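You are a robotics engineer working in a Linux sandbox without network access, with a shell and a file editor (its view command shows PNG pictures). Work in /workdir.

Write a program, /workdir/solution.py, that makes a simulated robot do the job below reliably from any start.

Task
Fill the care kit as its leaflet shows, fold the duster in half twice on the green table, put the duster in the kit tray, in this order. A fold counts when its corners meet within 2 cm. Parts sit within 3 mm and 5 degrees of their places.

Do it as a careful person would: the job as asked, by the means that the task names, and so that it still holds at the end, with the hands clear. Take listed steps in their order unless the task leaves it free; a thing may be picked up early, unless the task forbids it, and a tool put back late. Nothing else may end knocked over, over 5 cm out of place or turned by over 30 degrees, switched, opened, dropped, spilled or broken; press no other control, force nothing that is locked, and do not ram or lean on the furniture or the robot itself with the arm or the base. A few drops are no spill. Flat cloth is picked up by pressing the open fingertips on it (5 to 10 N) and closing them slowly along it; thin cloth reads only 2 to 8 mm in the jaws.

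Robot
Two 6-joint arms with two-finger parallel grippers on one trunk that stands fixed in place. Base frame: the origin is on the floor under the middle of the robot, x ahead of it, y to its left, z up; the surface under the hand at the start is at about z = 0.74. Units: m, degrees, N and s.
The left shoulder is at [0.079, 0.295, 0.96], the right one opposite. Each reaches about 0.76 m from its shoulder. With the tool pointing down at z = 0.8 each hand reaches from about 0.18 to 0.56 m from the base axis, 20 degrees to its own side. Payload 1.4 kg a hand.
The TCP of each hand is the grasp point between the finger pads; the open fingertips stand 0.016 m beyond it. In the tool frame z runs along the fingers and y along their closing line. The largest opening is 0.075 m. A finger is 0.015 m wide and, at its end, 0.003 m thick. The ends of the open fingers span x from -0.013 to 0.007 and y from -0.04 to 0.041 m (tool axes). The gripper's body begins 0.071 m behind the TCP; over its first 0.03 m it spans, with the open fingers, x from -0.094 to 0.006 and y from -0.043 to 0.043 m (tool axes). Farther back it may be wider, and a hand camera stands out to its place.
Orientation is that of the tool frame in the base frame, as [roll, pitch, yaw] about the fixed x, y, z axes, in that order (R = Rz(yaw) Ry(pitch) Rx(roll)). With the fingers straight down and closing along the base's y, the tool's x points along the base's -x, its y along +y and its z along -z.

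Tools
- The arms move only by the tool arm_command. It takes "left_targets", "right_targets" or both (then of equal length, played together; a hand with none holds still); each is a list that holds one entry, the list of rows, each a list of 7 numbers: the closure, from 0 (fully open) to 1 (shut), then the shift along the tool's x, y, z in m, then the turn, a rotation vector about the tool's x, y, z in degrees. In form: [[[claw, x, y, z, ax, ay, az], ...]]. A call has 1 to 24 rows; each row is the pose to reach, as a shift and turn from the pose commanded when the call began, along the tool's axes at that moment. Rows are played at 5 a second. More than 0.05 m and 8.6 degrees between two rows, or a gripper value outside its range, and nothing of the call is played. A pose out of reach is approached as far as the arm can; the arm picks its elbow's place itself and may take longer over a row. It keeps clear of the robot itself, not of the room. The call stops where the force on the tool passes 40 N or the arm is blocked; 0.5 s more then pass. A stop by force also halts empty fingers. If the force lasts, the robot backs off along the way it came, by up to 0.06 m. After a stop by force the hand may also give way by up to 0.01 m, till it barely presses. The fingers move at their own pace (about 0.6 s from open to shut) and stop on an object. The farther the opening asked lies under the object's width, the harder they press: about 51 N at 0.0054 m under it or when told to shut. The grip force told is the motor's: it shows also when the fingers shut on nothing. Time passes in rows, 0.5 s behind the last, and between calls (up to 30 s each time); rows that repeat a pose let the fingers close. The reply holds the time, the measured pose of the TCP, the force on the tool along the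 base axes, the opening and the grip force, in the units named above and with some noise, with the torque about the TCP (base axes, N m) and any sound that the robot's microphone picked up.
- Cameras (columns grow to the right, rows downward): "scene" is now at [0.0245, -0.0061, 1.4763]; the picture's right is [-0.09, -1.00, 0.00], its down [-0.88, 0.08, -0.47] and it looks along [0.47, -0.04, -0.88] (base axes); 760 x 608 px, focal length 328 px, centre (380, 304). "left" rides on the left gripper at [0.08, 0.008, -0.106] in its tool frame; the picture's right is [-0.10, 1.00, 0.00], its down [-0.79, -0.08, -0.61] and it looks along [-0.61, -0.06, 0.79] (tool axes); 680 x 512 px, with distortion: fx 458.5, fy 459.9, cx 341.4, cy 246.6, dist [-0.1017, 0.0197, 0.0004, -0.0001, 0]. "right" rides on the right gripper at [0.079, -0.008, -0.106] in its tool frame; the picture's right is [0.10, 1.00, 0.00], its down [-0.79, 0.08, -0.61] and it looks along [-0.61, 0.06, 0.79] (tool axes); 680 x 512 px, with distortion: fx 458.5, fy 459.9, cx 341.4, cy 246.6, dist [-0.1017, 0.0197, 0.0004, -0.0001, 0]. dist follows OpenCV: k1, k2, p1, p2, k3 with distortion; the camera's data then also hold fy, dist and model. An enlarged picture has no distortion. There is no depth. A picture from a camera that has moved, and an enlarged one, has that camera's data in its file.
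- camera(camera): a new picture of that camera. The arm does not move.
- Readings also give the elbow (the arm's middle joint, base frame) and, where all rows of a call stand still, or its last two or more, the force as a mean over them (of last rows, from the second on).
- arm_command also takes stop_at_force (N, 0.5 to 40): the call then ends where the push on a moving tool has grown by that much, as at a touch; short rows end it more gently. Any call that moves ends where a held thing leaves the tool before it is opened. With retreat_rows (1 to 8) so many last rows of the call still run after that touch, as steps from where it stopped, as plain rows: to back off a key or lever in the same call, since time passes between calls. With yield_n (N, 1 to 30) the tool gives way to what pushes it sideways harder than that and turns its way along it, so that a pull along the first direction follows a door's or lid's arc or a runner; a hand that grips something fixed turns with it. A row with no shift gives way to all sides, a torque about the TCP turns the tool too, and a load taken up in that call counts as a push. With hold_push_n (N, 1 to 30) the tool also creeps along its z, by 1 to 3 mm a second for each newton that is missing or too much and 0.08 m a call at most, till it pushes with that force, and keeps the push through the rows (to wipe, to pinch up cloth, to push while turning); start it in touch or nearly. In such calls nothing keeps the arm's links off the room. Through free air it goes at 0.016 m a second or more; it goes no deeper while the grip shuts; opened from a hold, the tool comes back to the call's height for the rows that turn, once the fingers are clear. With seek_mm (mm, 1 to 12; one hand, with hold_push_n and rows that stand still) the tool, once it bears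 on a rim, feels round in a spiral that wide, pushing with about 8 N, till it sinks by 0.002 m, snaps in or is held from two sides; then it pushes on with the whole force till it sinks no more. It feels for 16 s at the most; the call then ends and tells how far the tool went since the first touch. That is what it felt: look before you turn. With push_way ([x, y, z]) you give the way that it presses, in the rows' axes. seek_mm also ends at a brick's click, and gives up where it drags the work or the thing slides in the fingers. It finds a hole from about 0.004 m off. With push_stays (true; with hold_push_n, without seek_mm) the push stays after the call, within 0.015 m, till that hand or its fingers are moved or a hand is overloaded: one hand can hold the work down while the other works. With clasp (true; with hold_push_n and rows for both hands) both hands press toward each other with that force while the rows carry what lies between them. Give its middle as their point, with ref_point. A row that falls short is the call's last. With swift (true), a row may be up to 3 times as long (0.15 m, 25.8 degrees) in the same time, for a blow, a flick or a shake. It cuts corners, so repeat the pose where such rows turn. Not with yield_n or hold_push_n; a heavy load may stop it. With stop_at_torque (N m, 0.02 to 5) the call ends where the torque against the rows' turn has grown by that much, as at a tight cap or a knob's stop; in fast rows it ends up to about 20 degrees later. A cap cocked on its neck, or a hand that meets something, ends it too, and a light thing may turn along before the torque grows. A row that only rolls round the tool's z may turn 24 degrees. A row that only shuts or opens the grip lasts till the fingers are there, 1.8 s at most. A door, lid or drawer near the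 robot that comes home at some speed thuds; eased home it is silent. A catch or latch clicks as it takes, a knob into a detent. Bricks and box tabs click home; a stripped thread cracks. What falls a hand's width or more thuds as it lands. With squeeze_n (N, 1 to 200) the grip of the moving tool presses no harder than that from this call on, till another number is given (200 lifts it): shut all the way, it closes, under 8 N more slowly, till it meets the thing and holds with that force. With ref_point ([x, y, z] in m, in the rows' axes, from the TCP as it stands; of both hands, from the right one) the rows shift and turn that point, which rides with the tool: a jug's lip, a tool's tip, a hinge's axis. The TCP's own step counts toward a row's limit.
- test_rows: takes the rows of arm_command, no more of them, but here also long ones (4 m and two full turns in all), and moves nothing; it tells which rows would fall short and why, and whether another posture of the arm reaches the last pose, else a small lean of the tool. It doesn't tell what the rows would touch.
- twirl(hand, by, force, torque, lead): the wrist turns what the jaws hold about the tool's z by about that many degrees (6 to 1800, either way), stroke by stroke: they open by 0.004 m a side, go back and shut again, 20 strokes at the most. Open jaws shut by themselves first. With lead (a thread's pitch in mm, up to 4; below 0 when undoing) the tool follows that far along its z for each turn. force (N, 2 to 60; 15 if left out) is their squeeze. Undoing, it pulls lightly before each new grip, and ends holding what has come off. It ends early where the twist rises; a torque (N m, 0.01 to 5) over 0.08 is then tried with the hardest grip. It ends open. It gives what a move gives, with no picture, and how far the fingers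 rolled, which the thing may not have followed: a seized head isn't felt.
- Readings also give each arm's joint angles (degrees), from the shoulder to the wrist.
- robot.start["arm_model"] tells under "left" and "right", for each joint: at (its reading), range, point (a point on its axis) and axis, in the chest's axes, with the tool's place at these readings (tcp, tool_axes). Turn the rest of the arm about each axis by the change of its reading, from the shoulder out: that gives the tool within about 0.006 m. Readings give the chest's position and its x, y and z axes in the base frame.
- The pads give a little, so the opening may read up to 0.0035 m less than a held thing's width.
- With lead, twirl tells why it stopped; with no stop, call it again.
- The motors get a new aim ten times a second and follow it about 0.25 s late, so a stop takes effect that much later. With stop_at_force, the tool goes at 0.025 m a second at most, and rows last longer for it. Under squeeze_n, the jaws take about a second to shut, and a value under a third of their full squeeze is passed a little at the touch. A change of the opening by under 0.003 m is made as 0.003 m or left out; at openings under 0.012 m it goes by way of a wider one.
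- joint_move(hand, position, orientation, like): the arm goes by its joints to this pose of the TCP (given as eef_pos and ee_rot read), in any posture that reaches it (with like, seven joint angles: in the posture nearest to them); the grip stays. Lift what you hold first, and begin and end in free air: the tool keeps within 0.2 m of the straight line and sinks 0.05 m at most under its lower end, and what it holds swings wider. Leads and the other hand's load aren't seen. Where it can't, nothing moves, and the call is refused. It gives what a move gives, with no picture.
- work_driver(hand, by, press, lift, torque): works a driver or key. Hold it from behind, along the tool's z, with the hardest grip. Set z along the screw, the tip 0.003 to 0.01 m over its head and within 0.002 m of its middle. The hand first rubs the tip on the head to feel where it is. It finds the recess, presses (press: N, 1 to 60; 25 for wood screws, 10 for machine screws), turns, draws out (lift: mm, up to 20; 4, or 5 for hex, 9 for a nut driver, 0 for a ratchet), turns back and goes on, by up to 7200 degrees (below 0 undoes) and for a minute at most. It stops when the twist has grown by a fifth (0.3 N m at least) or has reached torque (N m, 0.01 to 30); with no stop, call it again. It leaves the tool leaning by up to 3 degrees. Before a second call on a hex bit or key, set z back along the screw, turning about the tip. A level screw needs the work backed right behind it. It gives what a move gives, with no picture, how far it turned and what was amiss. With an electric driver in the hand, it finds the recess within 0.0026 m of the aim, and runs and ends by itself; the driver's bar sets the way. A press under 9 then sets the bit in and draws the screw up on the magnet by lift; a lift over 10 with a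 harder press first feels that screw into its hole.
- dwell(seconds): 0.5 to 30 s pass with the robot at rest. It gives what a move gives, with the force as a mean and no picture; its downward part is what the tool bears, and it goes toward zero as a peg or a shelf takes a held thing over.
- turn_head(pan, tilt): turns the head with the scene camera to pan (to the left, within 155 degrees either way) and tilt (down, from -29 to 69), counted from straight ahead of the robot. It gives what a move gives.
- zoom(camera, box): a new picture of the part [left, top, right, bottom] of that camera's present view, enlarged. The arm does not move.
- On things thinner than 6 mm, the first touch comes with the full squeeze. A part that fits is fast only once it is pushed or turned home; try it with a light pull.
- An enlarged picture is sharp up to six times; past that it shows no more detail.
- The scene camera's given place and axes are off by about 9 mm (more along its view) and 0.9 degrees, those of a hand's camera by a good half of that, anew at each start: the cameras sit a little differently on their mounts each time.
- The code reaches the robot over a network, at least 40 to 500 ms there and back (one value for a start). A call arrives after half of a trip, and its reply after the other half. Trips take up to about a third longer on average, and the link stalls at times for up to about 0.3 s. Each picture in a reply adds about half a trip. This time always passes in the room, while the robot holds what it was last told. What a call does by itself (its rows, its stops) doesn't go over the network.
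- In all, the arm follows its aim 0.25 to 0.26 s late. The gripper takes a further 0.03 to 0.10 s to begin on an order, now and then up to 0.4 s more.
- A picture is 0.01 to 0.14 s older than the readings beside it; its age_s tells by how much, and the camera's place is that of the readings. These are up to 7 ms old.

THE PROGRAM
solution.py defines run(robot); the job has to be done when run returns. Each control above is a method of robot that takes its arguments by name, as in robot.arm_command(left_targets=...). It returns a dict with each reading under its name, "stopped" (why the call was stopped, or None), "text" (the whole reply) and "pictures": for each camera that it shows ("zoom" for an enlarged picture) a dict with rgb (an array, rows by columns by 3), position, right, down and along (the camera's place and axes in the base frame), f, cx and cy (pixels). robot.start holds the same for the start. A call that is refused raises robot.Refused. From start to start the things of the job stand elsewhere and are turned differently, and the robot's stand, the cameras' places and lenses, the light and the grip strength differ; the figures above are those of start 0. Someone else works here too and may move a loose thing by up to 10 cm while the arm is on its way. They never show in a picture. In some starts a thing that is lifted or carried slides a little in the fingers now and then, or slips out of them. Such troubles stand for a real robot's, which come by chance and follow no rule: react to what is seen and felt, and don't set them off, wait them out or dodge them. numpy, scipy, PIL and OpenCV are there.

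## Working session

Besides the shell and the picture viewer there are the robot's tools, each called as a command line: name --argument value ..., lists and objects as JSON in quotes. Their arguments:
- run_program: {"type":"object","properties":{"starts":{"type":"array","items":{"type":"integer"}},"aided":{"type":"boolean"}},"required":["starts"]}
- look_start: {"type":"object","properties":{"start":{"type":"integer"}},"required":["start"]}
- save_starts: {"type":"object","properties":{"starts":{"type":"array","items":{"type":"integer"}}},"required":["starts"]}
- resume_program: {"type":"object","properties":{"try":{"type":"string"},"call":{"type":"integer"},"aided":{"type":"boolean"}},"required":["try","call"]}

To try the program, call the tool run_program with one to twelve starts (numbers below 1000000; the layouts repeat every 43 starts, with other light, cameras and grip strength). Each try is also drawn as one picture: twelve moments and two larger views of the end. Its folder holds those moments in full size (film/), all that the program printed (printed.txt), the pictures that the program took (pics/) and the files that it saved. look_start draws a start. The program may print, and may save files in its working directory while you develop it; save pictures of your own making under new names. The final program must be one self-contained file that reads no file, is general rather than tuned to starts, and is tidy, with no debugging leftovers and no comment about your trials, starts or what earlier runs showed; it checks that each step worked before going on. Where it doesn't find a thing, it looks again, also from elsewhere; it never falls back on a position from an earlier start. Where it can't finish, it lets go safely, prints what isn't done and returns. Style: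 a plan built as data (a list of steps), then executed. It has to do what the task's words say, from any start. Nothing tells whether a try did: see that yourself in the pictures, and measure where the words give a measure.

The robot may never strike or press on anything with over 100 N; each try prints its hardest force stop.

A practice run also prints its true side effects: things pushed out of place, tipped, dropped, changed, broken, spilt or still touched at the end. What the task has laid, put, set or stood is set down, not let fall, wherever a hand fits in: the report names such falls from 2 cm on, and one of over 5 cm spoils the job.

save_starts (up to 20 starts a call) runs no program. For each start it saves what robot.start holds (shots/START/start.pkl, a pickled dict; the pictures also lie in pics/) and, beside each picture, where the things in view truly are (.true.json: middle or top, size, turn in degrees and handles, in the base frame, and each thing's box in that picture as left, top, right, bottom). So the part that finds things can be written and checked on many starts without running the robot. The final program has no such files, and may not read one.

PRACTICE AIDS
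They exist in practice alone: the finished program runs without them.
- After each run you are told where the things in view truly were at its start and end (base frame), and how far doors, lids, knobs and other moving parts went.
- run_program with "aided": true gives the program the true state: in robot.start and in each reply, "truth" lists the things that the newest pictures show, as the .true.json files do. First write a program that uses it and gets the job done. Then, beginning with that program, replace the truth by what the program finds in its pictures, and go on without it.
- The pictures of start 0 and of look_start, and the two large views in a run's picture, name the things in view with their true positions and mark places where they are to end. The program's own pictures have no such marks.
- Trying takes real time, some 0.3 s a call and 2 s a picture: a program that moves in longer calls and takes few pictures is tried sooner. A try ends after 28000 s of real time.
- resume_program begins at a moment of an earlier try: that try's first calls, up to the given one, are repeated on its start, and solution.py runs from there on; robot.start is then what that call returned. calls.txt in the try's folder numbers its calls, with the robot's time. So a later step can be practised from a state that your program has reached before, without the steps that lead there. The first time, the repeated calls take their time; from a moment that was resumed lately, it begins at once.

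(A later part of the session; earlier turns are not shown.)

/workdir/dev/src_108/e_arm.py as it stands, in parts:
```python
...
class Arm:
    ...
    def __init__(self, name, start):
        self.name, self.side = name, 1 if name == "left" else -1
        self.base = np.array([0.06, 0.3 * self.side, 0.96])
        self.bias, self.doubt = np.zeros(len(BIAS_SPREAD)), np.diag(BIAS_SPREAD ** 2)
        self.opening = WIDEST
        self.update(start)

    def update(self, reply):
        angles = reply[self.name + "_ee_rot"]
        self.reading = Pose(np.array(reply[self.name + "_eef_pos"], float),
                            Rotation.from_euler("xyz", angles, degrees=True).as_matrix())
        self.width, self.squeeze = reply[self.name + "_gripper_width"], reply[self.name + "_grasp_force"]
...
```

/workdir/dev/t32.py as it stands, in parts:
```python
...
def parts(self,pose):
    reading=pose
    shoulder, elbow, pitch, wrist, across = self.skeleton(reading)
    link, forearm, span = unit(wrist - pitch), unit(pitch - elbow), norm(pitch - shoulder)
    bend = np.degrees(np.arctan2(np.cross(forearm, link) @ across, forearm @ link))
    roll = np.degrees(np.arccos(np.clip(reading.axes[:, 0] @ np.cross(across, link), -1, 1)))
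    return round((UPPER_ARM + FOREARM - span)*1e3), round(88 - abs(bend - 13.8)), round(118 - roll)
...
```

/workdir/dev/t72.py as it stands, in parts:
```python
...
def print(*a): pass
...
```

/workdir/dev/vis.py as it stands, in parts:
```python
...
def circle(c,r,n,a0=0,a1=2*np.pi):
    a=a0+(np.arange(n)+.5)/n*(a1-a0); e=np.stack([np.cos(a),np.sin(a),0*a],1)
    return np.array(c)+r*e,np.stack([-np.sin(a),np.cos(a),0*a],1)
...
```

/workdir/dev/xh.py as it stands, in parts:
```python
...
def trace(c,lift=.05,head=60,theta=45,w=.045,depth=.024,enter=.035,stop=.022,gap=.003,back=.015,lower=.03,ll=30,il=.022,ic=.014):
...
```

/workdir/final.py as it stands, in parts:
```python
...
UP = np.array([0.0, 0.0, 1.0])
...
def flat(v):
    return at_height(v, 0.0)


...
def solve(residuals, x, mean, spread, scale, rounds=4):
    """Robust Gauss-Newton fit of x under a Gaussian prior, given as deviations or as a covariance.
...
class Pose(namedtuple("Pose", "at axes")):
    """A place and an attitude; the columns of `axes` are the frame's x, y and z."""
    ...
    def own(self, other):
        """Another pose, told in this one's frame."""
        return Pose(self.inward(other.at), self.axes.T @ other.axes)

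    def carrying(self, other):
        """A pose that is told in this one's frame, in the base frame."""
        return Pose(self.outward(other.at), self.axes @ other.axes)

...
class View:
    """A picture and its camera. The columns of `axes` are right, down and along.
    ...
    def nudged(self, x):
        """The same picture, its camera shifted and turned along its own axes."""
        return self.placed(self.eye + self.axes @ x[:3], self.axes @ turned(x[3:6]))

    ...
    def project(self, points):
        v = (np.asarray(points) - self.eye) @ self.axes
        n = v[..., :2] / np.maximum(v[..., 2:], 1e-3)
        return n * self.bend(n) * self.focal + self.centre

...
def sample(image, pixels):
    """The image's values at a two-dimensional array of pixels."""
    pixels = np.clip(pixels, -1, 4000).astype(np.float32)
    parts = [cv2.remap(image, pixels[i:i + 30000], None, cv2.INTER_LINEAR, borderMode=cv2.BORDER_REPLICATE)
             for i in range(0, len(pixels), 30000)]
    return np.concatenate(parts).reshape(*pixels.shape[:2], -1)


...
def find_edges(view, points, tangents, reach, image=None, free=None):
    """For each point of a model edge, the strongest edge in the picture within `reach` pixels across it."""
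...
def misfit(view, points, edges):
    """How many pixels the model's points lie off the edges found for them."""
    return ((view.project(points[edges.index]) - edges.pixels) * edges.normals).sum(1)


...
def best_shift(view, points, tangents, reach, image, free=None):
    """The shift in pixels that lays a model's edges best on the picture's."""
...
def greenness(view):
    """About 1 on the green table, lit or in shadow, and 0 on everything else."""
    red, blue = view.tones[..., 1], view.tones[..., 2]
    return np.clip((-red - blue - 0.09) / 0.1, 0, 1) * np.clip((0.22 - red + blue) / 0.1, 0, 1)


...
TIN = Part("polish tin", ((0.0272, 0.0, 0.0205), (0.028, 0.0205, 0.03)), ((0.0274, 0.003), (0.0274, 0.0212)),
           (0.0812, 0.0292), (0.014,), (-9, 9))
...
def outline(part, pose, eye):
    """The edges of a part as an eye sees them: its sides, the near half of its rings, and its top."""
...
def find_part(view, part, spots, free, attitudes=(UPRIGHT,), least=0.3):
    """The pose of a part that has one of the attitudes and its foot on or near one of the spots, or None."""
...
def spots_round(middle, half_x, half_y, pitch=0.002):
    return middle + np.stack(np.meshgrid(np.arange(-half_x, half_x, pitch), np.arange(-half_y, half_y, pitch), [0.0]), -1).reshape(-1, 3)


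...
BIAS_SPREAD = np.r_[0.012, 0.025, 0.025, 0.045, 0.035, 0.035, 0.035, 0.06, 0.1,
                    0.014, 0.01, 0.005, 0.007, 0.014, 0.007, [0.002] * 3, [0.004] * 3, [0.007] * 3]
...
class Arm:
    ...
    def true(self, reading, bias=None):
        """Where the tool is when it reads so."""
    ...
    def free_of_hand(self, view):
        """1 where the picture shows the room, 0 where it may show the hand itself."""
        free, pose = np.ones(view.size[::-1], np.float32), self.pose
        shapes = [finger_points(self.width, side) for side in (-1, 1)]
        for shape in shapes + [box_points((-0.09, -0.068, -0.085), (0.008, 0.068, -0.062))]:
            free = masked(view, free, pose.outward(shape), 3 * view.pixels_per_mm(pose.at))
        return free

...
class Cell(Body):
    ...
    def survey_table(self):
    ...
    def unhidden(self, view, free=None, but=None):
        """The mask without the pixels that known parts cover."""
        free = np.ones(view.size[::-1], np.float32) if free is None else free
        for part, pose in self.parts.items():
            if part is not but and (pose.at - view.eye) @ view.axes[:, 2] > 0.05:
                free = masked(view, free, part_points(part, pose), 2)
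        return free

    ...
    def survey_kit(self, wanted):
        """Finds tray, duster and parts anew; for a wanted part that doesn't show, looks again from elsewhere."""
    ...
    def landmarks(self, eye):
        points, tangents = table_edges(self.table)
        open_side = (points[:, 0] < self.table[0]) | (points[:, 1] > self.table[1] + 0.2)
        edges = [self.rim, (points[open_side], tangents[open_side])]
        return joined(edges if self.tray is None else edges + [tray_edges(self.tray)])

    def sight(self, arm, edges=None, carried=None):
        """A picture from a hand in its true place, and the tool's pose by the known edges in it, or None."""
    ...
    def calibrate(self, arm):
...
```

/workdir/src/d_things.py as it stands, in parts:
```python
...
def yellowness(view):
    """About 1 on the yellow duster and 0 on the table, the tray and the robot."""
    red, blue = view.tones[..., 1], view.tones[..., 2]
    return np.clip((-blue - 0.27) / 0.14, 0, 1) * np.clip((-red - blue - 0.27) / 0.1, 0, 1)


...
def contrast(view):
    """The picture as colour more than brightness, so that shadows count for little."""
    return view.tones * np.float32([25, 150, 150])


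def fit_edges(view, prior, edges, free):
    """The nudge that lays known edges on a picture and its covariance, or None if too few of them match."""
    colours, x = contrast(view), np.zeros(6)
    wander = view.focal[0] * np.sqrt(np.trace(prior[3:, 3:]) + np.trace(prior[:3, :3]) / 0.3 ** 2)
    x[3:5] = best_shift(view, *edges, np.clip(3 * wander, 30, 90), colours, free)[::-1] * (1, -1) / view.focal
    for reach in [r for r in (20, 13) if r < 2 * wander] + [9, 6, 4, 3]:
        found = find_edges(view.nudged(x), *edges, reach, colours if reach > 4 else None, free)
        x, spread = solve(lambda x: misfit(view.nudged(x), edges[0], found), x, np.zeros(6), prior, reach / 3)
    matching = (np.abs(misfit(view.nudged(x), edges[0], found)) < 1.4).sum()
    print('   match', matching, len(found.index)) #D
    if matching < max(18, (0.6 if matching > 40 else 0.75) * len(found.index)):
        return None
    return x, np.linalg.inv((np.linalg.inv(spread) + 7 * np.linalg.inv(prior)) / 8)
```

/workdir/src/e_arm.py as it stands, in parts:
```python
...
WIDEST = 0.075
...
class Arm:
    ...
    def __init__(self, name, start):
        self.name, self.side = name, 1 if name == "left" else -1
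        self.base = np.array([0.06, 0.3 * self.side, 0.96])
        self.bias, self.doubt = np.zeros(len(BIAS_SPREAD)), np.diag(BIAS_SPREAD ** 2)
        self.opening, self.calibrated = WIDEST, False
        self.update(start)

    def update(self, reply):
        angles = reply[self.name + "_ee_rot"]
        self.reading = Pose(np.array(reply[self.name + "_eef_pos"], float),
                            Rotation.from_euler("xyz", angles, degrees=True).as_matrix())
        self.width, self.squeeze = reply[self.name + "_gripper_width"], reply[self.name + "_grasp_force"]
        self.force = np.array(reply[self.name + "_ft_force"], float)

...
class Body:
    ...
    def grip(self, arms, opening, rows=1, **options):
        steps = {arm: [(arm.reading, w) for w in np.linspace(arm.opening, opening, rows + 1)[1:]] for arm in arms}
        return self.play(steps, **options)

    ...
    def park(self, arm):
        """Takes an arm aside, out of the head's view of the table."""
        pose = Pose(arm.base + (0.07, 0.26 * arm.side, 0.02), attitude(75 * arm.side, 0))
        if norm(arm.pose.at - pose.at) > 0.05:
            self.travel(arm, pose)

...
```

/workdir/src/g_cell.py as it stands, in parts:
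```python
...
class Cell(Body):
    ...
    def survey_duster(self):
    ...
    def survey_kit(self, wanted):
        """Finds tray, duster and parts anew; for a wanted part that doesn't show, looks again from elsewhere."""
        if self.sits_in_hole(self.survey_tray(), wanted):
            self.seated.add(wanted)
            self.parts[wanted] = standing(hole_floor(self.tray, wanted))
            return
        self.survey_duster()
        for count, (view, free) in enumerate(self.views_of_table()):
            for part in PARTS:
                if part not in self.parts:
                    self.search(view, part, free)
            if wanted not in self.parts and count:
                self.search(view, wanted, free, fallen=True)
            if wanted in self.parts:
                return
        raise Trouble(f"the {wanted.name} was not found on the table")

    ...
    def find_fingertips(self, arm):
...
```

```bash
cd /workdir && cat dev/devx.py | head -60; cat runs/129_start232/pics/016_zoom.json; cat runs/129_start232/pics/000_left.json
```

```text
import pickle, time
np.set_printoptions(precision=3,suppress=True,linewidth=170)
LAY={0: [0.423, 0.032, 0.535, -0.02], 1: [0.499, -0.004, 0.585, -0.07], 2: [0.413, 0.119, 0.535, 0.08], 3: [0.499, 0.02, 0.585, -0.02], 4: [0.439, 0.134, 0.535, 0.08], 5: [0.474, 0.029, 0.585, -0.02], 6: [0.479, 0.073, 0.585, 0.03], 7: [0.445, -0.034, 0.535, -0.07], 8: [0.434, 0.024, 0.535, -0.02], 9: [0.51, 0.149, 0.585, 0.08], 10: [0.489, 0.084, 0.585, 0.03], 11: [0.488, -0.079, 0.585, -0.12], 12: [0.475, -0.006, 0.585, -0.07], 13: [0.467, 0.133, 0.585, 0.08], 14: [0.537, 0.109, 0.635, 0.03], 15: [0.488, 0.064, 0.585, 0.03], 16: [0.4, 0.08, 0.485, 0.03], 17: [0.524, 0.063, 0.635, 0.03], 18: [0.504, 0.03, 0.585, -0.02], 19: [0.426, -0.011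, 0.535, -0.07], 20: [0.42, 0.011, 0.535, -0.02], 21: [0.408, 0.133, 0.535, 0.08], 22: [0.378, 0.077, 0.485, 0.03], 23: [0.506, -0.032, 0.585, -0.07], 24: [0.457, 0.019, 0.585, -0.02], 25: [0.465, 0.018, 0.585, -0.02], 26: [0.427, -0.013, 0.535, -0.07], 27: [0.459, -0.087, 0.585, -0.12], 28: [0.435, 0.049, 0.535, -0.02], 29: [0.549, 0.019, 0.635, -0.02], 30: [0.452, 0.068, 0.535, 0.03], 31: [0.47, -0.03, 0.585, -0.07], 32: [0.539, 0.084, 0.635, 0.03], 33: [0.536, -0.031, 0.635, -0.07], 34: [0.5, 0.069, 0.585, 0.03], 35: [0.533, 0.014, 0.635, -0.02], 36: [0.497, 0.062, 0.585, 0.03], 37: [0.484, 0.116, 0.585, 0.03], 38: [0.487, 0.066, 0.585, 0.03], 39: [0.503, 0.123, 0.585, 0.08], 40: [0.422, -0.031, 0.535, -0.07], 41: [0.469, 0.074, 0.585, 0.03], 42: [0.528, 0.115, 0.635, 0.08]}
def layout(robot):
    T=robot.start['truth']; k=[t for t in T if t['name']=='duster'][0]['centre'][:2]+[t for t in T if t['name']=='green table'][0]['top'][:2]
    return min(LAY,key=lambda s:norm(np.subtract(LAY[s],k)))
def to_map(c,P):
    t=c.true_table; return (np.array(P,float)-[t[0],t[1],0])@about_z(np.degrees(c.table[2])).T+[c.table[0],c.table[1],0]
def setup(robot,arms=(0,1)):
    c=Cell(robot); c.true_table=[t for t in robot.start['truth'] if t['name']=='green table'][0]['top']
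    c.survey_table(); c.survey_duster()
    for i in arms: c.calibrate(c.arms[i])
    return c
def shot(c,at,w=0.25):
    half=np.array([1,.8])*w*1000*c.head.pixels_per_mm(at); m=c.head.project(at)
    return c.robot.zoom(camera='scene',box=[int(v) for v in np.r_[m-half,m+half]])['truth']
def cloth(c,tag,at=None,w=.25):
    T=shot(c,c.rim[0].mean(0) if at is None else at,w); t=[t for t in T if t['name']=='duster'][0]; C=to_map(c,t['own_corners'])
    open('tags.txt','a').write(f"{tag.replace(' ','_')} {c.robot.pics}\n")
    print(tag,(C*1e3-[0,0,740]).round().astype(int).tolist(),'top',t['top_z'],'open',t['lies_open']); return C
def mm(v): return (np.asarray(v)*1e3).round(1).tolist()
import builtins, traceback
_log=open('log.txt','w')
def print(*a): builtins.print(*a,file=_log,flush=True)
class Proxy:
    def __init__(s,r): s.r=r; s.start=r.start; s.Refused=r.Refused; s.f=open('replies.txt','w'); s.n=0; s.pics=0
    def __getattr__(s,name):
        def call(**k):
            r=getattr(s.r,name)(**k); s.n+=1; s.pics+=name in('camera','zoom')
            if name in('camera','zoom'): s.truth=r.get('truth',[])
            s.f.write(f"#{s.n} {name} { {a:(len(b[0]) if 'targets' in a else b) for a,b in k.items()} }\n")
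            if name not in('camera','zoom'): s.f.write(r['text']+'\n')
            s.f.flush(); return r
        return call
def run(robot):
    t0=time.time()
    try: experiment(Proxy(robot))
    except Exception: print(traceback.format_exc()[-600:])
    print('real',round(time.time()-t0))
def dump(c,name):
    c.call('dwell',seconds=.5); print('DUMP',name,c.robot.n)
    slim=lambda v:{k:x for k,x in v.__dict__.items() if k not in('rgb','smooth','tones')}
    pickle.dump(dict(arms=[(a.bias,a.doubt,a.opening) for a in c.arms],head=slim(c.head),rest={k:v for k,v in c.__dict__.items() if k not in('robot','left','right','arms','head','parts','seated','loads','misses')},seated=[p.name for p in c.seated]),open(name+'.pkl','wb'))
def restore(robot,path):
    S=pickle.load(open(path,'rb')); c=Cell(robot); c.__dict__.update(S['rest']); c.head=object.__new__(View); c.head.__dict__.update(S['head'])
    for a,(b,d,o) in zip(c.arms,S['arms']): a.bias,a.doubt,a.opening,a.calibrated=b,d,o,True
    c.seated={p for p in PARTS if p.name in S.get('seated',[])}; c.parts={p:standing(hole_floor(c.tray,p)) for p in c.seated}
    return c
def next_job():
    import json; Q=json.load(open('/workdir/dev/queue.json')); json.dump(Q[1:],open('/workdir/dev/queue.json','w')); print('JOB',Q[0]); return Q[0]
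def cached(robot,s,run='033',name='fold2'):
    c=restore(robot,f'/workdir/runs/{run}_start{s}/{name}.pkl'); c.left.opening=c.right.opening=WIDEST
    c.park(c.left); c.park(c.right); c.call('turn_head',pan=0,tilt=HEAD_TILT); return c
{"position": [0.4024, 0.1433, 0.9807], "right": [0.5175, 0.8557, 0.0034], "down": [0.6549, -0.3987, 0.6419], "along": [0.5507, -0.33, -0.7668], "f": 793.2, "cx": 342.5, "cy": 324.7, "age_s": 0.022}{"position": [0.1305, 0.519, 1.1232], "right": [0.0912, 0.9958, 0.0084], "down": [0.7878, -0.0774, 0.611], "along": [0.6091, -0.0491, -0.7916], "f": 458.5, "cx": 341.4, "cy": 246.6, "fy": 459.9, "dist": [-0.1017, 0.0197, 0.0004, -0.0001, 0], "model": "radial", "age_s": 0.025}
```

```bash
cd /workdir && cat > dev/rp.py <<'EOF'
import sys, json, glob, pickle, numpy as np, cv2
src=''.join(open(f).read() for f in sorted(glob.glob('/workdir/src/*.py')))
import traceback
def mm(v): return (np.asarray(v)*1e3).round(1).tolist()
def keep(*a): pass
def truth_of(*a): return ''
exec(src)
run_dir=sys.argv[1]; s=run_dir.split('start')[1]
start=pickle.load(open(f'/workdir/shots/{s}/start.pkl','rb'))
files=sorted(f[:-5] for f in glob.glob(f'/workdir/runs/{run_dir}/pics/*.json') if '/000_' not in f and 'true' not in f)
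def load(f):
    d=json.load(open(f+'.json')); d['rgb']=cv2.imread(f+'.png')[...,::-1]; return d
class R: pass
r=R(); r.start=start
class Fake(Cell):
    def call(s,*a,**k): return ''
    def play(s,*a,**k): return True
    def travel(s,*a,**k): pass
    def picture(s,camera,box=None):
        f=files.pop(0); d=load(f); s.last=f
        if camera!='scene':
            arm=getattr(s,camera); v=View(d)
            arm.reading=Pose(v.eye,v.axes).carrying(s.tool_in_cam[camera])
            arm.width=.075
        return d
c=Fake(r); c.tool_in_cam={}
for a in c.arms:
    v=View(start['pictures'][a.name]); c.tool_in_cam[a.name]=Pose(v.eye,v.axes).own(a.reading)
c.survey_table(); print(c.table)
c.calibrate(c.left); c.calibrate(c.right)
c.survey_kit(TIN); print(c.last,{p.name:mm(q.at) for p,q in c.parts.items()})
for k in range(2):
    known=c.parts[TIN]
    view=c.sight(c.left)[0]; print(c.last)
    free=c.unhidden(view,c.left.free_of_hand(view),TIN)
    pose=find_part(view,TIN,spots_round(known.at,.012,.012,.001),free,[known.axes],least=0.0); print(pose and mm(pose.at))
    top=view.project(known.at+UP*.027)[None,None]; print('tones',sample(view.tones,top),'green',sample(greenness(view),top), 'cast',c.casts)
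    img=view.rgb.copy(); img=(img*(0.6+0.4*free[...,None])).astype(np.uint8)[...,::-1].copy()
    for p in view.project(outline(TIN,known,view.eye)[0]): cv2.circle(img,tuple(p.round().astype(int)),1,(0,0,255),-1)
    if pose:
        for p in view.project(outline(TIN,pose,view.eye)[0]): cv2.circle(img,tuple(p.round().astype(int)),1,(255,0,0),-1)
        c.parts[TIN]=pose
    cv2.imwrite(f'/workdir/pics/rp{k}.png',np.hstack([img,cv2.cvtColor((greenness(view)*255).astype(np.uint8),cv2.COLOR_GRAY2BGR)]))
cv2.imwrite('/workdir/pics/m.png',np.vstack([cv2.imread(f'/workdir/pics/rp{k}.png') for k in range(2)]))
EOF
time python3 dev/rp.py 129_start232 2>&1 | tail -30; python3 -c "
import json;print([ (t['name'],t.get('centre'),t.get('top')) for t in json.load(open('/workdir/shots/232/pics/000_scene.true.json'))['things']] if isinstance(json.load(open('/workdir/shots/232/pics/000_scene.true.json')),dict) else json.load(open('/workdir/shots/232/pics/000_scene.true.json')))" | cut -c1-1500
```

```text
   match 154 162
   learn right [-1.2, 0.8, -1.0] [-0.2, 0.4, -0.2]
   match 251 267
   learn right [1.7, 0.7, -0.8] [0.0, 0.2, -0.1]
   match 190 194
   learn right [0.3, 1.1, 1.4] [0.3, 0.0, 0.2]
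   match 106 112
   learn right [-1.5, 0.9, 0.2] [-0.5, 0.3, 0.2]
   match 144 149
   learn right [-0.3, 0.7, -0.5] [-0.1, 0.2, -0.1]
   match 136 157
   learn right [0.5, 0.7, -0.9] [0.1, 0.2, -0.3]
   sits polish tin False
   find polish tin [395.5, 344.6, 740.0] 0.9 0.7
   find oil bottle [726.8, 228.2, 740.0] 0.91 0.64
   find buffing brush [639.8, 400.8, 740.0] 0.89 0.53
   find dark filler stick [485.6, 399.6, 740.0] 0.91 0.61
/workdir/runs/129_start232/pics/083_zoom {'polish tin': [395.5, 344.6, 740.0], 'oil bottle': [726.8, 228.2, 740.0], 'buffing brush': [639.8, 400.8, 740.0], 'dark filler stick': [485.6, 399.6, 740.0]}
   match 47 83
   learn left FAILED False
/workdir/runs/129_start232/pics/088_left
   find polish tin [397.9, 341.6, 740.0] 0.32 0.14
None
tones [[[ 3.7773814   0.09206218 -0.380637  ]]] green [[[0.]]] cast {'scene': array([ 0.04863798, -0.04159081]), 'left': array([ 0.0513035 , -0.05922306]), 'right': array([ 0.02368557, -0.06062019])}
   match 28 56
   learn left FAILED False
/workdir/runs/129_start232/pics/092_left
   find polish tin [392.8, 354.0, 740.0] 0.43 0.24
None
tones [[[ 3.4397693   0.07063616 -0.2892628 ]]] green [[[0.]]] cast {'scene': array([ 0.04863798, -0.04159081]), 'left': array([ 0.0513035 , -0.05922306]), 'right': array([ 0.02368557, -0.06062019])}
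[('polish tin', [0.387, 0.344, 0.755], None), ('oil bottle', [0.72, 0.227, 0.779], None), ('buffing brush', [0.632, 0.401, 0.759], None), ('filler stick', [0.477, 0.399, 0.765], None), ('filler stick', [0.525, 0.371, 0.765], None), ('duster', [0.524, 0.063, 0.74], None), ('green table', None, [0.635, 0.03, 0.74]), ('kit tray', None, [0.489, -0.236, 0.745]), ('kit tray', [0.53, -0.236, 0.753], None)]
real	0m9.790s
user	0m9.811s
sys	0m0.535s
```

View /workdir/pics/m.png

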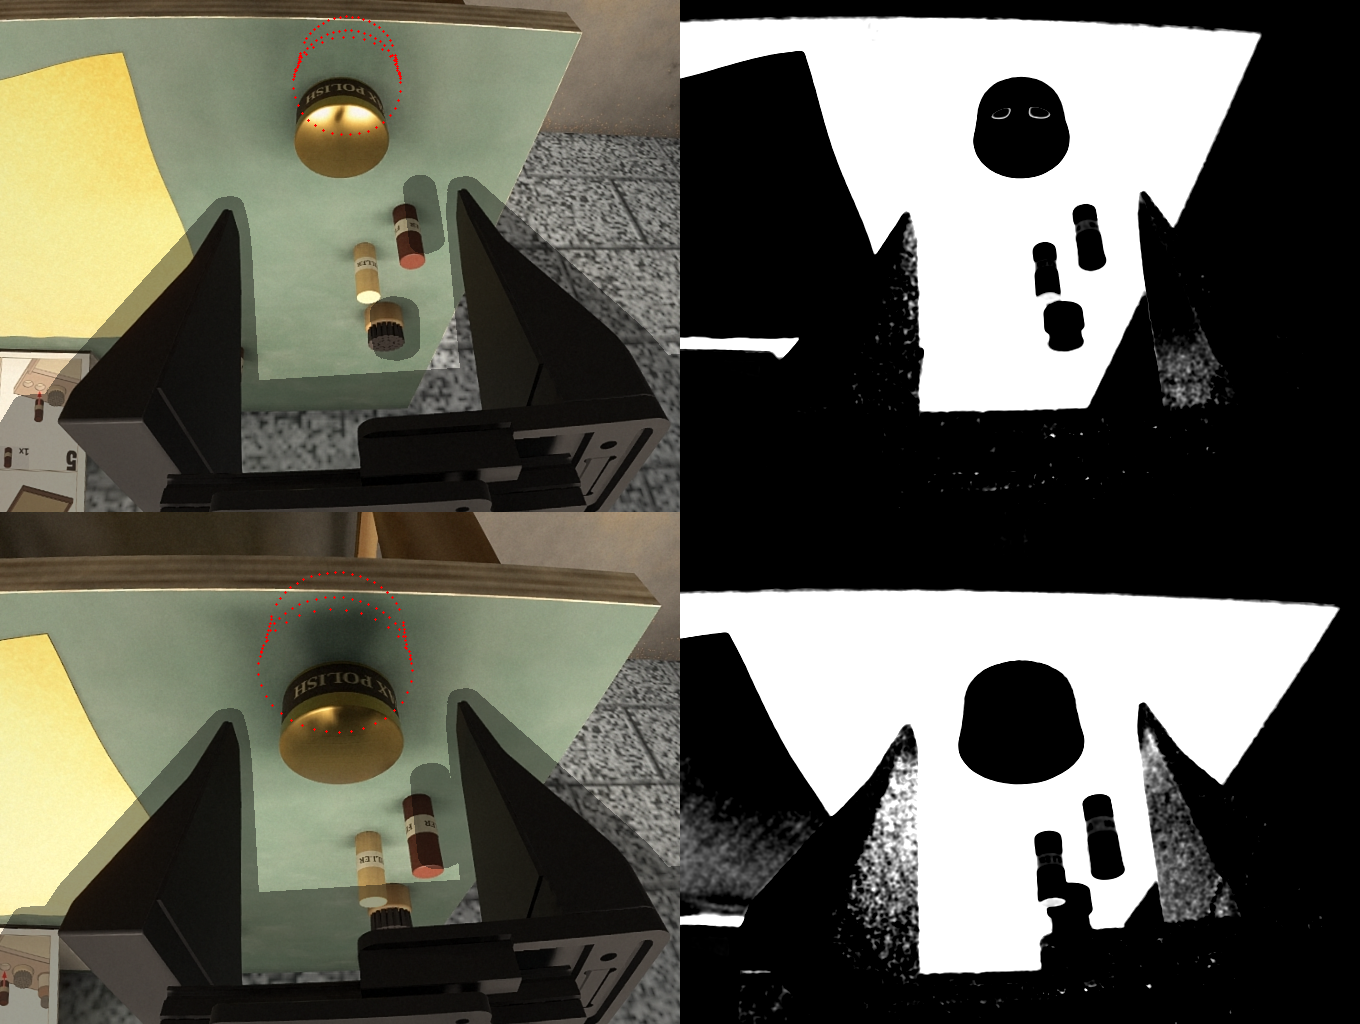

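```bash
cd /workdir && python3 dev/rp.py 129_start232 2>&1 | head -24
```

```text
[ 0.64241948  0.03173555 -0.00254213]
   match 109 158
   learn left [45.6, 11.4, -6.1] [-0.5, 0.7, 0.3]
   match 106 117
   learn left FAILED [-9.1, 10.5, -3.0, -29.2, -3.0, 11.9]
   match 124 180
   learn left [-1.0, -1.6, 8.3] [0.4, 0.7, 0.1]
   match 76 102
   learn left [-3.8, -1.6, 2.9] [-0.1, -0.3, -0.4]
   match 70 79
   learn left [-1.9, -7.7, 2.8] [-0.5, -1.6, 0.8]
   match 39 60
   learn left FAILED False
   match 62 80
   learn left [11.5, -1.4, 2.7] [1.4, 0.4, 1.3]
   match 235 244
   learn right [8.0, -0.8, -2.0] [-0.2, -0.2, 0.0]
   match 154 162
   learn right [-1.2, 0.8, -1.0] [-0.2, 0.4, -0.2]
   match 251 267
   learn right [1.7, 0.7, -0.8] [0.0, 0.2, -0.1]
   match 190 194
   learn right [0.3, 1.1, 1.4] [0.3, 0.0, 0.2]
   match 106 112
```

```bash
cd /workdir && python3 - <<'EOF'
s=open('dev/rp.py').read()
head=s[:s.index("c.survey_table()")]
open('dev/rph.py','w').write(head)
open('dev/rp2.py','w').write('''exec(open('/workdir/dev/rph.py').read())
ims=[]
def keep(c,arm,view,tool):
    img=view.rgb.astype(np.uint8)[...,::-1].copy()
    for p in view.project(c.landmarks(view.eye)[0]): cv2.circle(img,tuple(np.clip(p,-999,2000).round().astype(int)),2,(255,0,0) if tool is not None else (0,0,255),-1)
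    ims.append(img)
c.survey_table(); print(c.table)
c.calibrate(c.left)
z=cv2.resize(cv2.imread(f'/workdir/runs/{run_dir}/pics/016_zoom.png'),(680,512))
ims.append(z); ims.append(cv2.resize(cv2.imread(f'/workdir/runs/{run_dir}/pics/011_zoom.png'),(680,512)))
cv2.imwrite('/workdir/pics/m.png',cv2.resize(np.vstack([np.hstack(ims[i:i+3]) for i in (0,3,6)]),None,fx=.8,fy=.8,interpolation=cv2.INTER_AREA))
print(c.left.bias.round(3)); print((c.left.bias/BIAS_SPREAD).round(1))
''')
EOF
python3 dev/rp2.py 129_start232 | tail -5
```

```text
[-0.025 -0.012 -0.023 -0.004  0.011  0.045  0.045 -0.021 -0.01   0.05
  0.02  -0.005 -0.012  0.012 -0.009 -0.003 -0.006 -0.     0.002 -0.002
 -0.01  -0.001  0.03   0.001]
[-2.1 -0.5 -0.9 -0.1  0.3  1.3  1.3 -0.3 -0.1  3.5  2.  -1.  -1.7  0.8
 -1.2 -1.4 -3.  -0.1  0.4 -0.5 -2.4 -0.2  4.3  0.2]
```

View /workdir/pics/m.png

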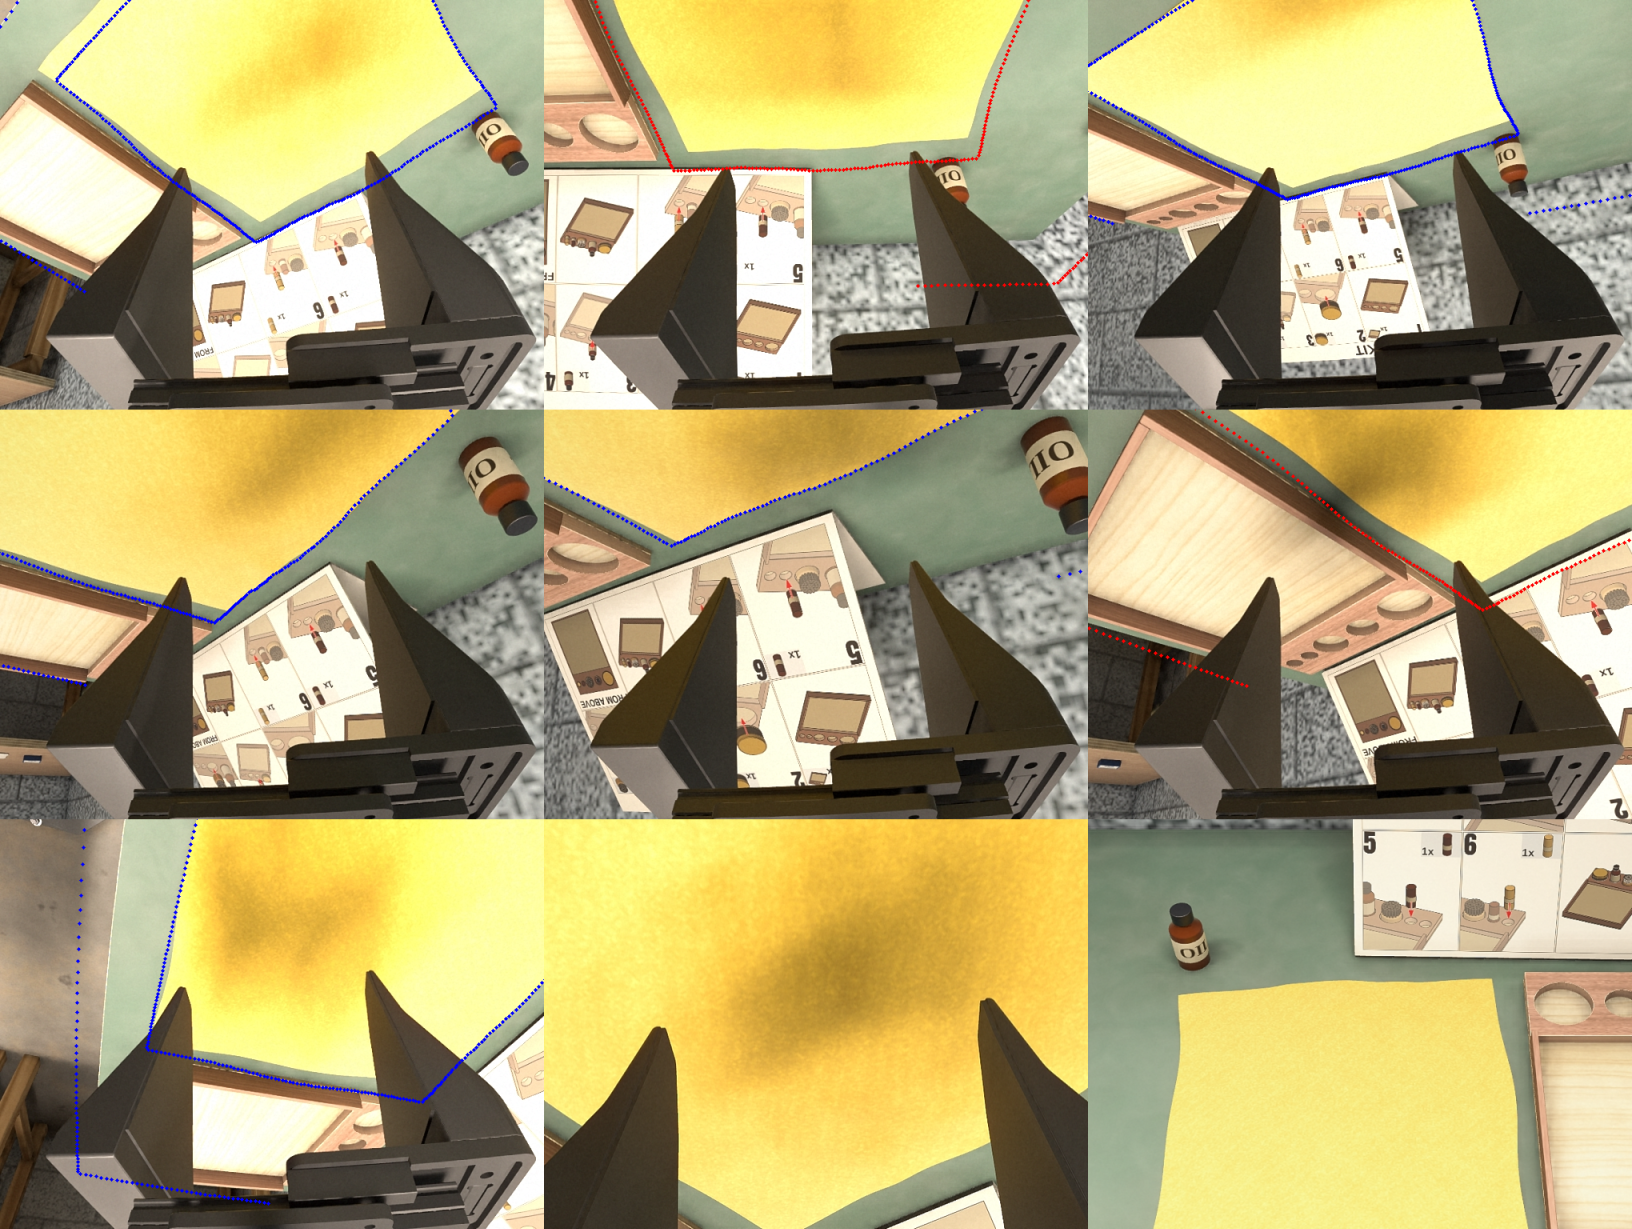

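save_starts --starts '[257,225,242,271,251,220,229,228,208,231,214,128,132,134,142,145,160,171]'

```text
shots/257: start.pkl, pics/000_scene.true.json, pics/000_right.true.json, pics/000_left.true.json
shots/225: start.pkl, pics/000_scene.true.json, pics/000_right.true.json, pics/000_left.true.json
shots/242: start.pkl, pics/000_scene.true.json, pics/000_right.true.json, pics/000_left.true.json
shots/271: start.pkl, pics/000_scene.true.json, pics/000_right.true.json, pics/000_left.true.json
shots/251: start.pkl, pics/000_scene.true.json, pics/000_right.true.json, pics/000_left.true.json
shots/220: start.pkl, pics/000_scene.true.json, pics/000_right.true.json, pics/000_left.true.json
shots/229: start.pkl, pics/000_scene.true.json, pics/000_right.true.json, pics/000_left.true.json
shots/228: start.pkl, pics/000_scene.true.json, pics/000_right.true.json, pics/000_left.true.json
shots/208: start.pkl, pics/000_scene.true.json, pics/000_right.true.json, pics/000_left.true.json
shots/231: start.pkl, pics/000_scene.true.json, pics/000_right.true.json, pics/000_left.true.json
shots/214: start.pkl, pics/000_scene.true.json, pics/000_right.true.json, pics/000_left.true.json
shots/128: start.pkl, pics/000_scene.true.json, pics/000_right.true.json, pics/000_left.true.json
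shots/132: start.pkl, pics/000_scene.true.json, pics/000_right.true.json, pics/000_left.true.json
shots/134: start.pkl, pics/000_scene.true.json, pics/000_right.true.json, pics/000_left.true.json
shots/142: start.pkl, pics/000_scene.true.json, pics/000_right.true.json, pics/000_left.true.json
shots/145: start.pkl, pics/000_scene.true.json, pics/000_right.true.json, pics/000_left.true.json
shots/160: start.pkl, pics/000_scene.true.json, pics/000_right.true.json, pics/000_left.true.json
shots/171: start.pkl, pics/000_scene.true.json, pics/000_right.true.json, pics/000_left.true.json
```

```bash
cd /workdir && ls runs | grep -E '^(125|128|129)_' | tr '\n' ' '; grep -n "fit_edges\|\.sight(" src/*.py; nproc
```

```text
125_start132 125_start134 125_start142 125_start145 125_start160 125_start171 128_start208 128_start214 128_start220 128_start228 128_start229 128_start231 129_start225 129_start232 129_start242 129_start251 129_start257 129_start271 src/d_things.py:148:def fit_edges(view, prior, edges, free):
src/g_cell.py:123:            view = self.sight(arm)[0]
src/g_cell.py:157:            return fit_edges(view, prior, edges or self.landmarks(view.eye), free)
src/g_cell.py:181:                seen += self.sight(arm)[1] is not None
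src/h_kit.py:91:    view, known = cell.sight(arm)[0], cell.parts[part]
src/h_kit.py:180:    view, seen = cell.sight(arm, edges, part_points(load.part, arm.pose.carrying(load.held)))
2
```

```bash
cd /workdir && cp -r src dev/src_129 && python3 - <<'EOF'
p='src/d_things.py'; s=open(p).read()
a=s.index('def fit_edges'); b=s.index("    matching = (np.abs(misfit")
s=s[:a]+'''def fit_edges(view, prior, edges, free, rim=None):
    """The nudge that lays known edges on a picture and its covariance, or None if too few of them match.

    If the duster's rim is given, the rough match goes by that alone, as no other edge can be mistaken for it.
    """
    colours, x = contrast(view), np.zeros(6)
    guide = (edges, colours) if rim is None else (rim, 100 * yellowness(view))
    wander = view.focal[0] * np.sqrt(np.trace(prior[3:, 3:]) + np.trace(prior[:3, :3]) / 0.3 ** 2)
    x[3:5] = best_shift(view, *guide[0], np.clip(3 * wander, 30, 90), guide[1], free)[::-1] * (1, -1) / view.focal
    for reach in [r for r in (20, 13) if r < 2 * wander] + [9, 6, 4, 3]:
        lines, image = guide if reach > 6 else (edges, colours if reach > 4 else None)
        found = find_edges(view.nudged(x), *lines, reach, image, free)
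        x, spread = solve(lambda x: misfit(view.nudged(x), lines[0], found), x, np.zeros(6), prior, reach / 3)
'''+s[b:]
open(p,'w').write(s)
p='src/g_cell.py'; s=open(p).read()
s=s.replace("edges or self.landmarks(view.eye), free)","edges or self.landmarks(view.eye), free, None if arm.calibrated else self.rim)")
s=s.replace('''        self.survey_duster()
        self.grip([arm], WIDEST)
        self.find_fingertips(arm)
        middle, seen = flat(self.rim[0].mean(0)), 0
''','''        self.survey_duster()
        self.grip([arm], WIDEST)
        arm.forget()
        self.find_fingertips(arm)
        middle, seen = flat(self.rim[0].mean(0)), []
''').replace('''                seen += self.sight(arm)[1] is not None
        self.park(arm)
        arm.calibrated = seen >= 4''','''                seen.append(self.sight(arm)[1] is not None)
        self.park(arm)
        arm.calibrated = sum(seen) >= max(4, len(seen) - 1)''')
open(p,'w').write(s)
p='src/e_arm.py'; s=open(p).read()
s=s.replace('''        self.bias, self.doubt = np.zeros(len(BIAS_SPREAD)), np.diag(BIAS_SPREAD ** 2)
        self.opening, self.calibrated = WIDEST, False
        self.update(start)
''','''        self.opening = WIDEST
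        self.forget()
        self.update(start)

    def forget(self):
        self.bias, self.doubt, self.calibrated = np.zeros(len(BIAS_SPREAD)), np.diag(BIAS_SPREAD ** 2), False
''')
open(p,'w').write(s)
EOF
cat > dev/rp3.py <<'EOF'
h=open('/workdir/dev/rph.py').read()
import sys
if len(sys.argv)>2: h=h.replace('/workdir/src/','/workdir/dev/src_129/')
exec(h)
import builtins
out=[]
def print(*a):
    if 'match' in a[0]: out.append(f'{a[1]/max(a[2],1):.2f}')
    if 'FAILED' in a: out.append('F')
c.survey_table()
for a in c.arms:
    c.calibrate(a); out.append(f'|chi {((a.bias/BIAS_SPREAD)**2).sum():.0f} {a.calibrated}|')
builtins.print(run_dir,' '.join(out))
EOF
time (ls runs | grep -E '^(125|128|129)_' | xargs -P2 -I{} sh -c 'OMP_NUM_THREADS=1 python3 dev/rp3.py {} 2>&1 | tail -1')
```

```text
125_start134 0.97 1.00 0.96 1.00 1.00 1.00 1.00 |chi 11 True| 0.96 0.98 0.92 0.94 0.97 0.98 1.00 |chi 13 True|
125_start132 0.99 1.00 0.92 0.99 1.00 1.00 1.00 |chi 10 True| 0.93 0.97 0.92 0.97 0.97 0.97 1.00 |chi 15 True|
125_start142 0.97 0.99 0.99 0.95 1.00 1.00 1.00 |chi 10 True| 0.97 0.96 0.95 0.96 0.99 0.97 0.98 |chi 9 True|
125_start145 0.90 1.00 1.00 1.00 1.00 1.00 0.87 |chi 11 True| 0.95 0.99 0.93 0.97 0.99 0.97 0.91 |chi 8 True|
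125_start160 0.96 1.00 0.92 1.00 1.00 1.00 1.00 |chi 15 True| 0.95 0.98 0.96 0.98 0.99 0.93 0.98 |chi 13 True|
125_start171 0.96 0.99 0.99 0.99 1.00 1.00 1.00 |chi 9 True| 0.91 0.97 0.92 0.95 0.95 0.92 0.95 |chi 17 True|
128_start208 0.96 1.00 1.00 1.00 1.00 1.00 1.00 |chi 14 True| 0.98 0.98 0.94 0.97 0.98 0.99 1.00 |chi 11 True|
128_start214 0.99 1.00 1.00 0.93 1.00 1.00 1.00 |chi 9 True| 0.95 0.97 0.97 0.94 0.89 0.90 0.97 |chi 8 True|
128_start220 1.00 1.00 0.92 1.00 0.99 1.00 1.00 |chi 11 True| 0.98 0.96 0.93 0.97 0.97 0.96 0.99 |chi 11 True|
128_start228 0.95 0.99 0.98 0.96 1.00 1.00 0.95 |chi 7 True| 0.97 0.95 0.95 0.98 0.98 0.97 0.95 |chi 6 True|
128_start229 0.98 0.97 0.99 1.00 1.00 1.00 1.00 |chi 24 True| 0.95 0.93 0.93 0.95 0.95 0.89 0.97 |chi 9 True|
128_start231 0.98 1.00 1.00 1.00 1.00 1.00 0.87 |chi 10 True| 0.95 0.99 0.92 0.97 0.99 0.96 0.93 |chi 11 True|
129_start225 1.00 1.00 0.98 0.93 1.00 1.00 1.00 |chi 9 True| 0.96 0.93 0.96 0.98 0.96 0.96 1.00 |chi 5 True|
129_start232 0.70 0.61 F 0.74 F 0.70 F 0.63 0.77 0.60 F |chi 35 False| 0.96 0.97 0.94 0.97 0.95 0.97 0.87 |chi 12 True|
129_start242 0.95 0.99 0.94 1.00 0.97 0.98 0.94 |chi 9 True| 0.93 0.99 1.00 0.99 0.94 0.94 0.88 |chi 9 True|
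129_start251 0.96 1.00 1.00 1.00 1.00 1.00 1.00 |chi 13 True| 0.99 0.96 0.93 0.98 0.97 0.98 1.00 |chi 13 True|
129_start257 1.00 0.99 0.99 1.00 0.99 1.00 1.00 |chi 10 True| 0.94 0.96 0.97 0.95 0.95 0.98 0.98 |chi 9 True|
129_start271 0.92 0.99 0.99 0.93 1.00 1.00 0.97 |chi 7 True| 0.95 0.96 0.94 0.96 0.98 0.98 0.96 |chi 9 True|
real	0m36.141s
user	1m3.434s
sys	0m5.549s
```

```bash
cd /workdir && sed -i 's/    ims.append(img)/    ims.append(img if len(ims)!=1 else np.uint8(np.dstack([yellowness(ims0[0]),greenness(ims0[0]),0*greenness(view)])*255)); ims0.append(view)/; s/^ims=\[\]/ims=[];ims0=[]/' dev/rp2.py && python3 dev/rp2.py 129_start232 | tail -22
```

```text
[ 0.64241948  0.03173555 -0.00254213]
   match 105 150
   learn left [3.7, 17.6, 24.6] [0.2, -0.3, -0.3]
   match 62 101
   learn left FAILED [-8.0, -3.6, 2.2, 44.1, -24.4, -22.1]
   match 106 144
   learn left FAILED [5.7, -11.1, 20.6, 30.6, -77.3, -5.0]
   match 68 97
   learn left FAILED [-17.0, -7.9, -3.0, 47.8, -8.0, -15.4]
   match 50 79
   learn left [-2.7, 9.0, -15.3] [0.4, -0.0, -0.5]
   match 66 86
   learn left [-1.8, -5.8, 4.9] [-0.2, -1.0, 0.4]
   match 59 99
   learn left FAILED False
[ 0.027 -0.04  -0.036 -0.058 -0.063  0.049  0.032  0.051  0.112 -0.027
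  0.     0.005 -0.004  0.017  0.009  0.002  0.002 -0.001  0.005 -0.001
 -0.006  0.    -0.006  0.002]
[ 2.2 -1.6 -1.5 -1.3 -1.8  1.4  0.9  0.9  1.1 -1.9  0.   0.9 -0.5  1.2
  1.3  1.   1.2 -0.7  1.3 -0.3 -1.4  0.  -0.9  0.2]
```

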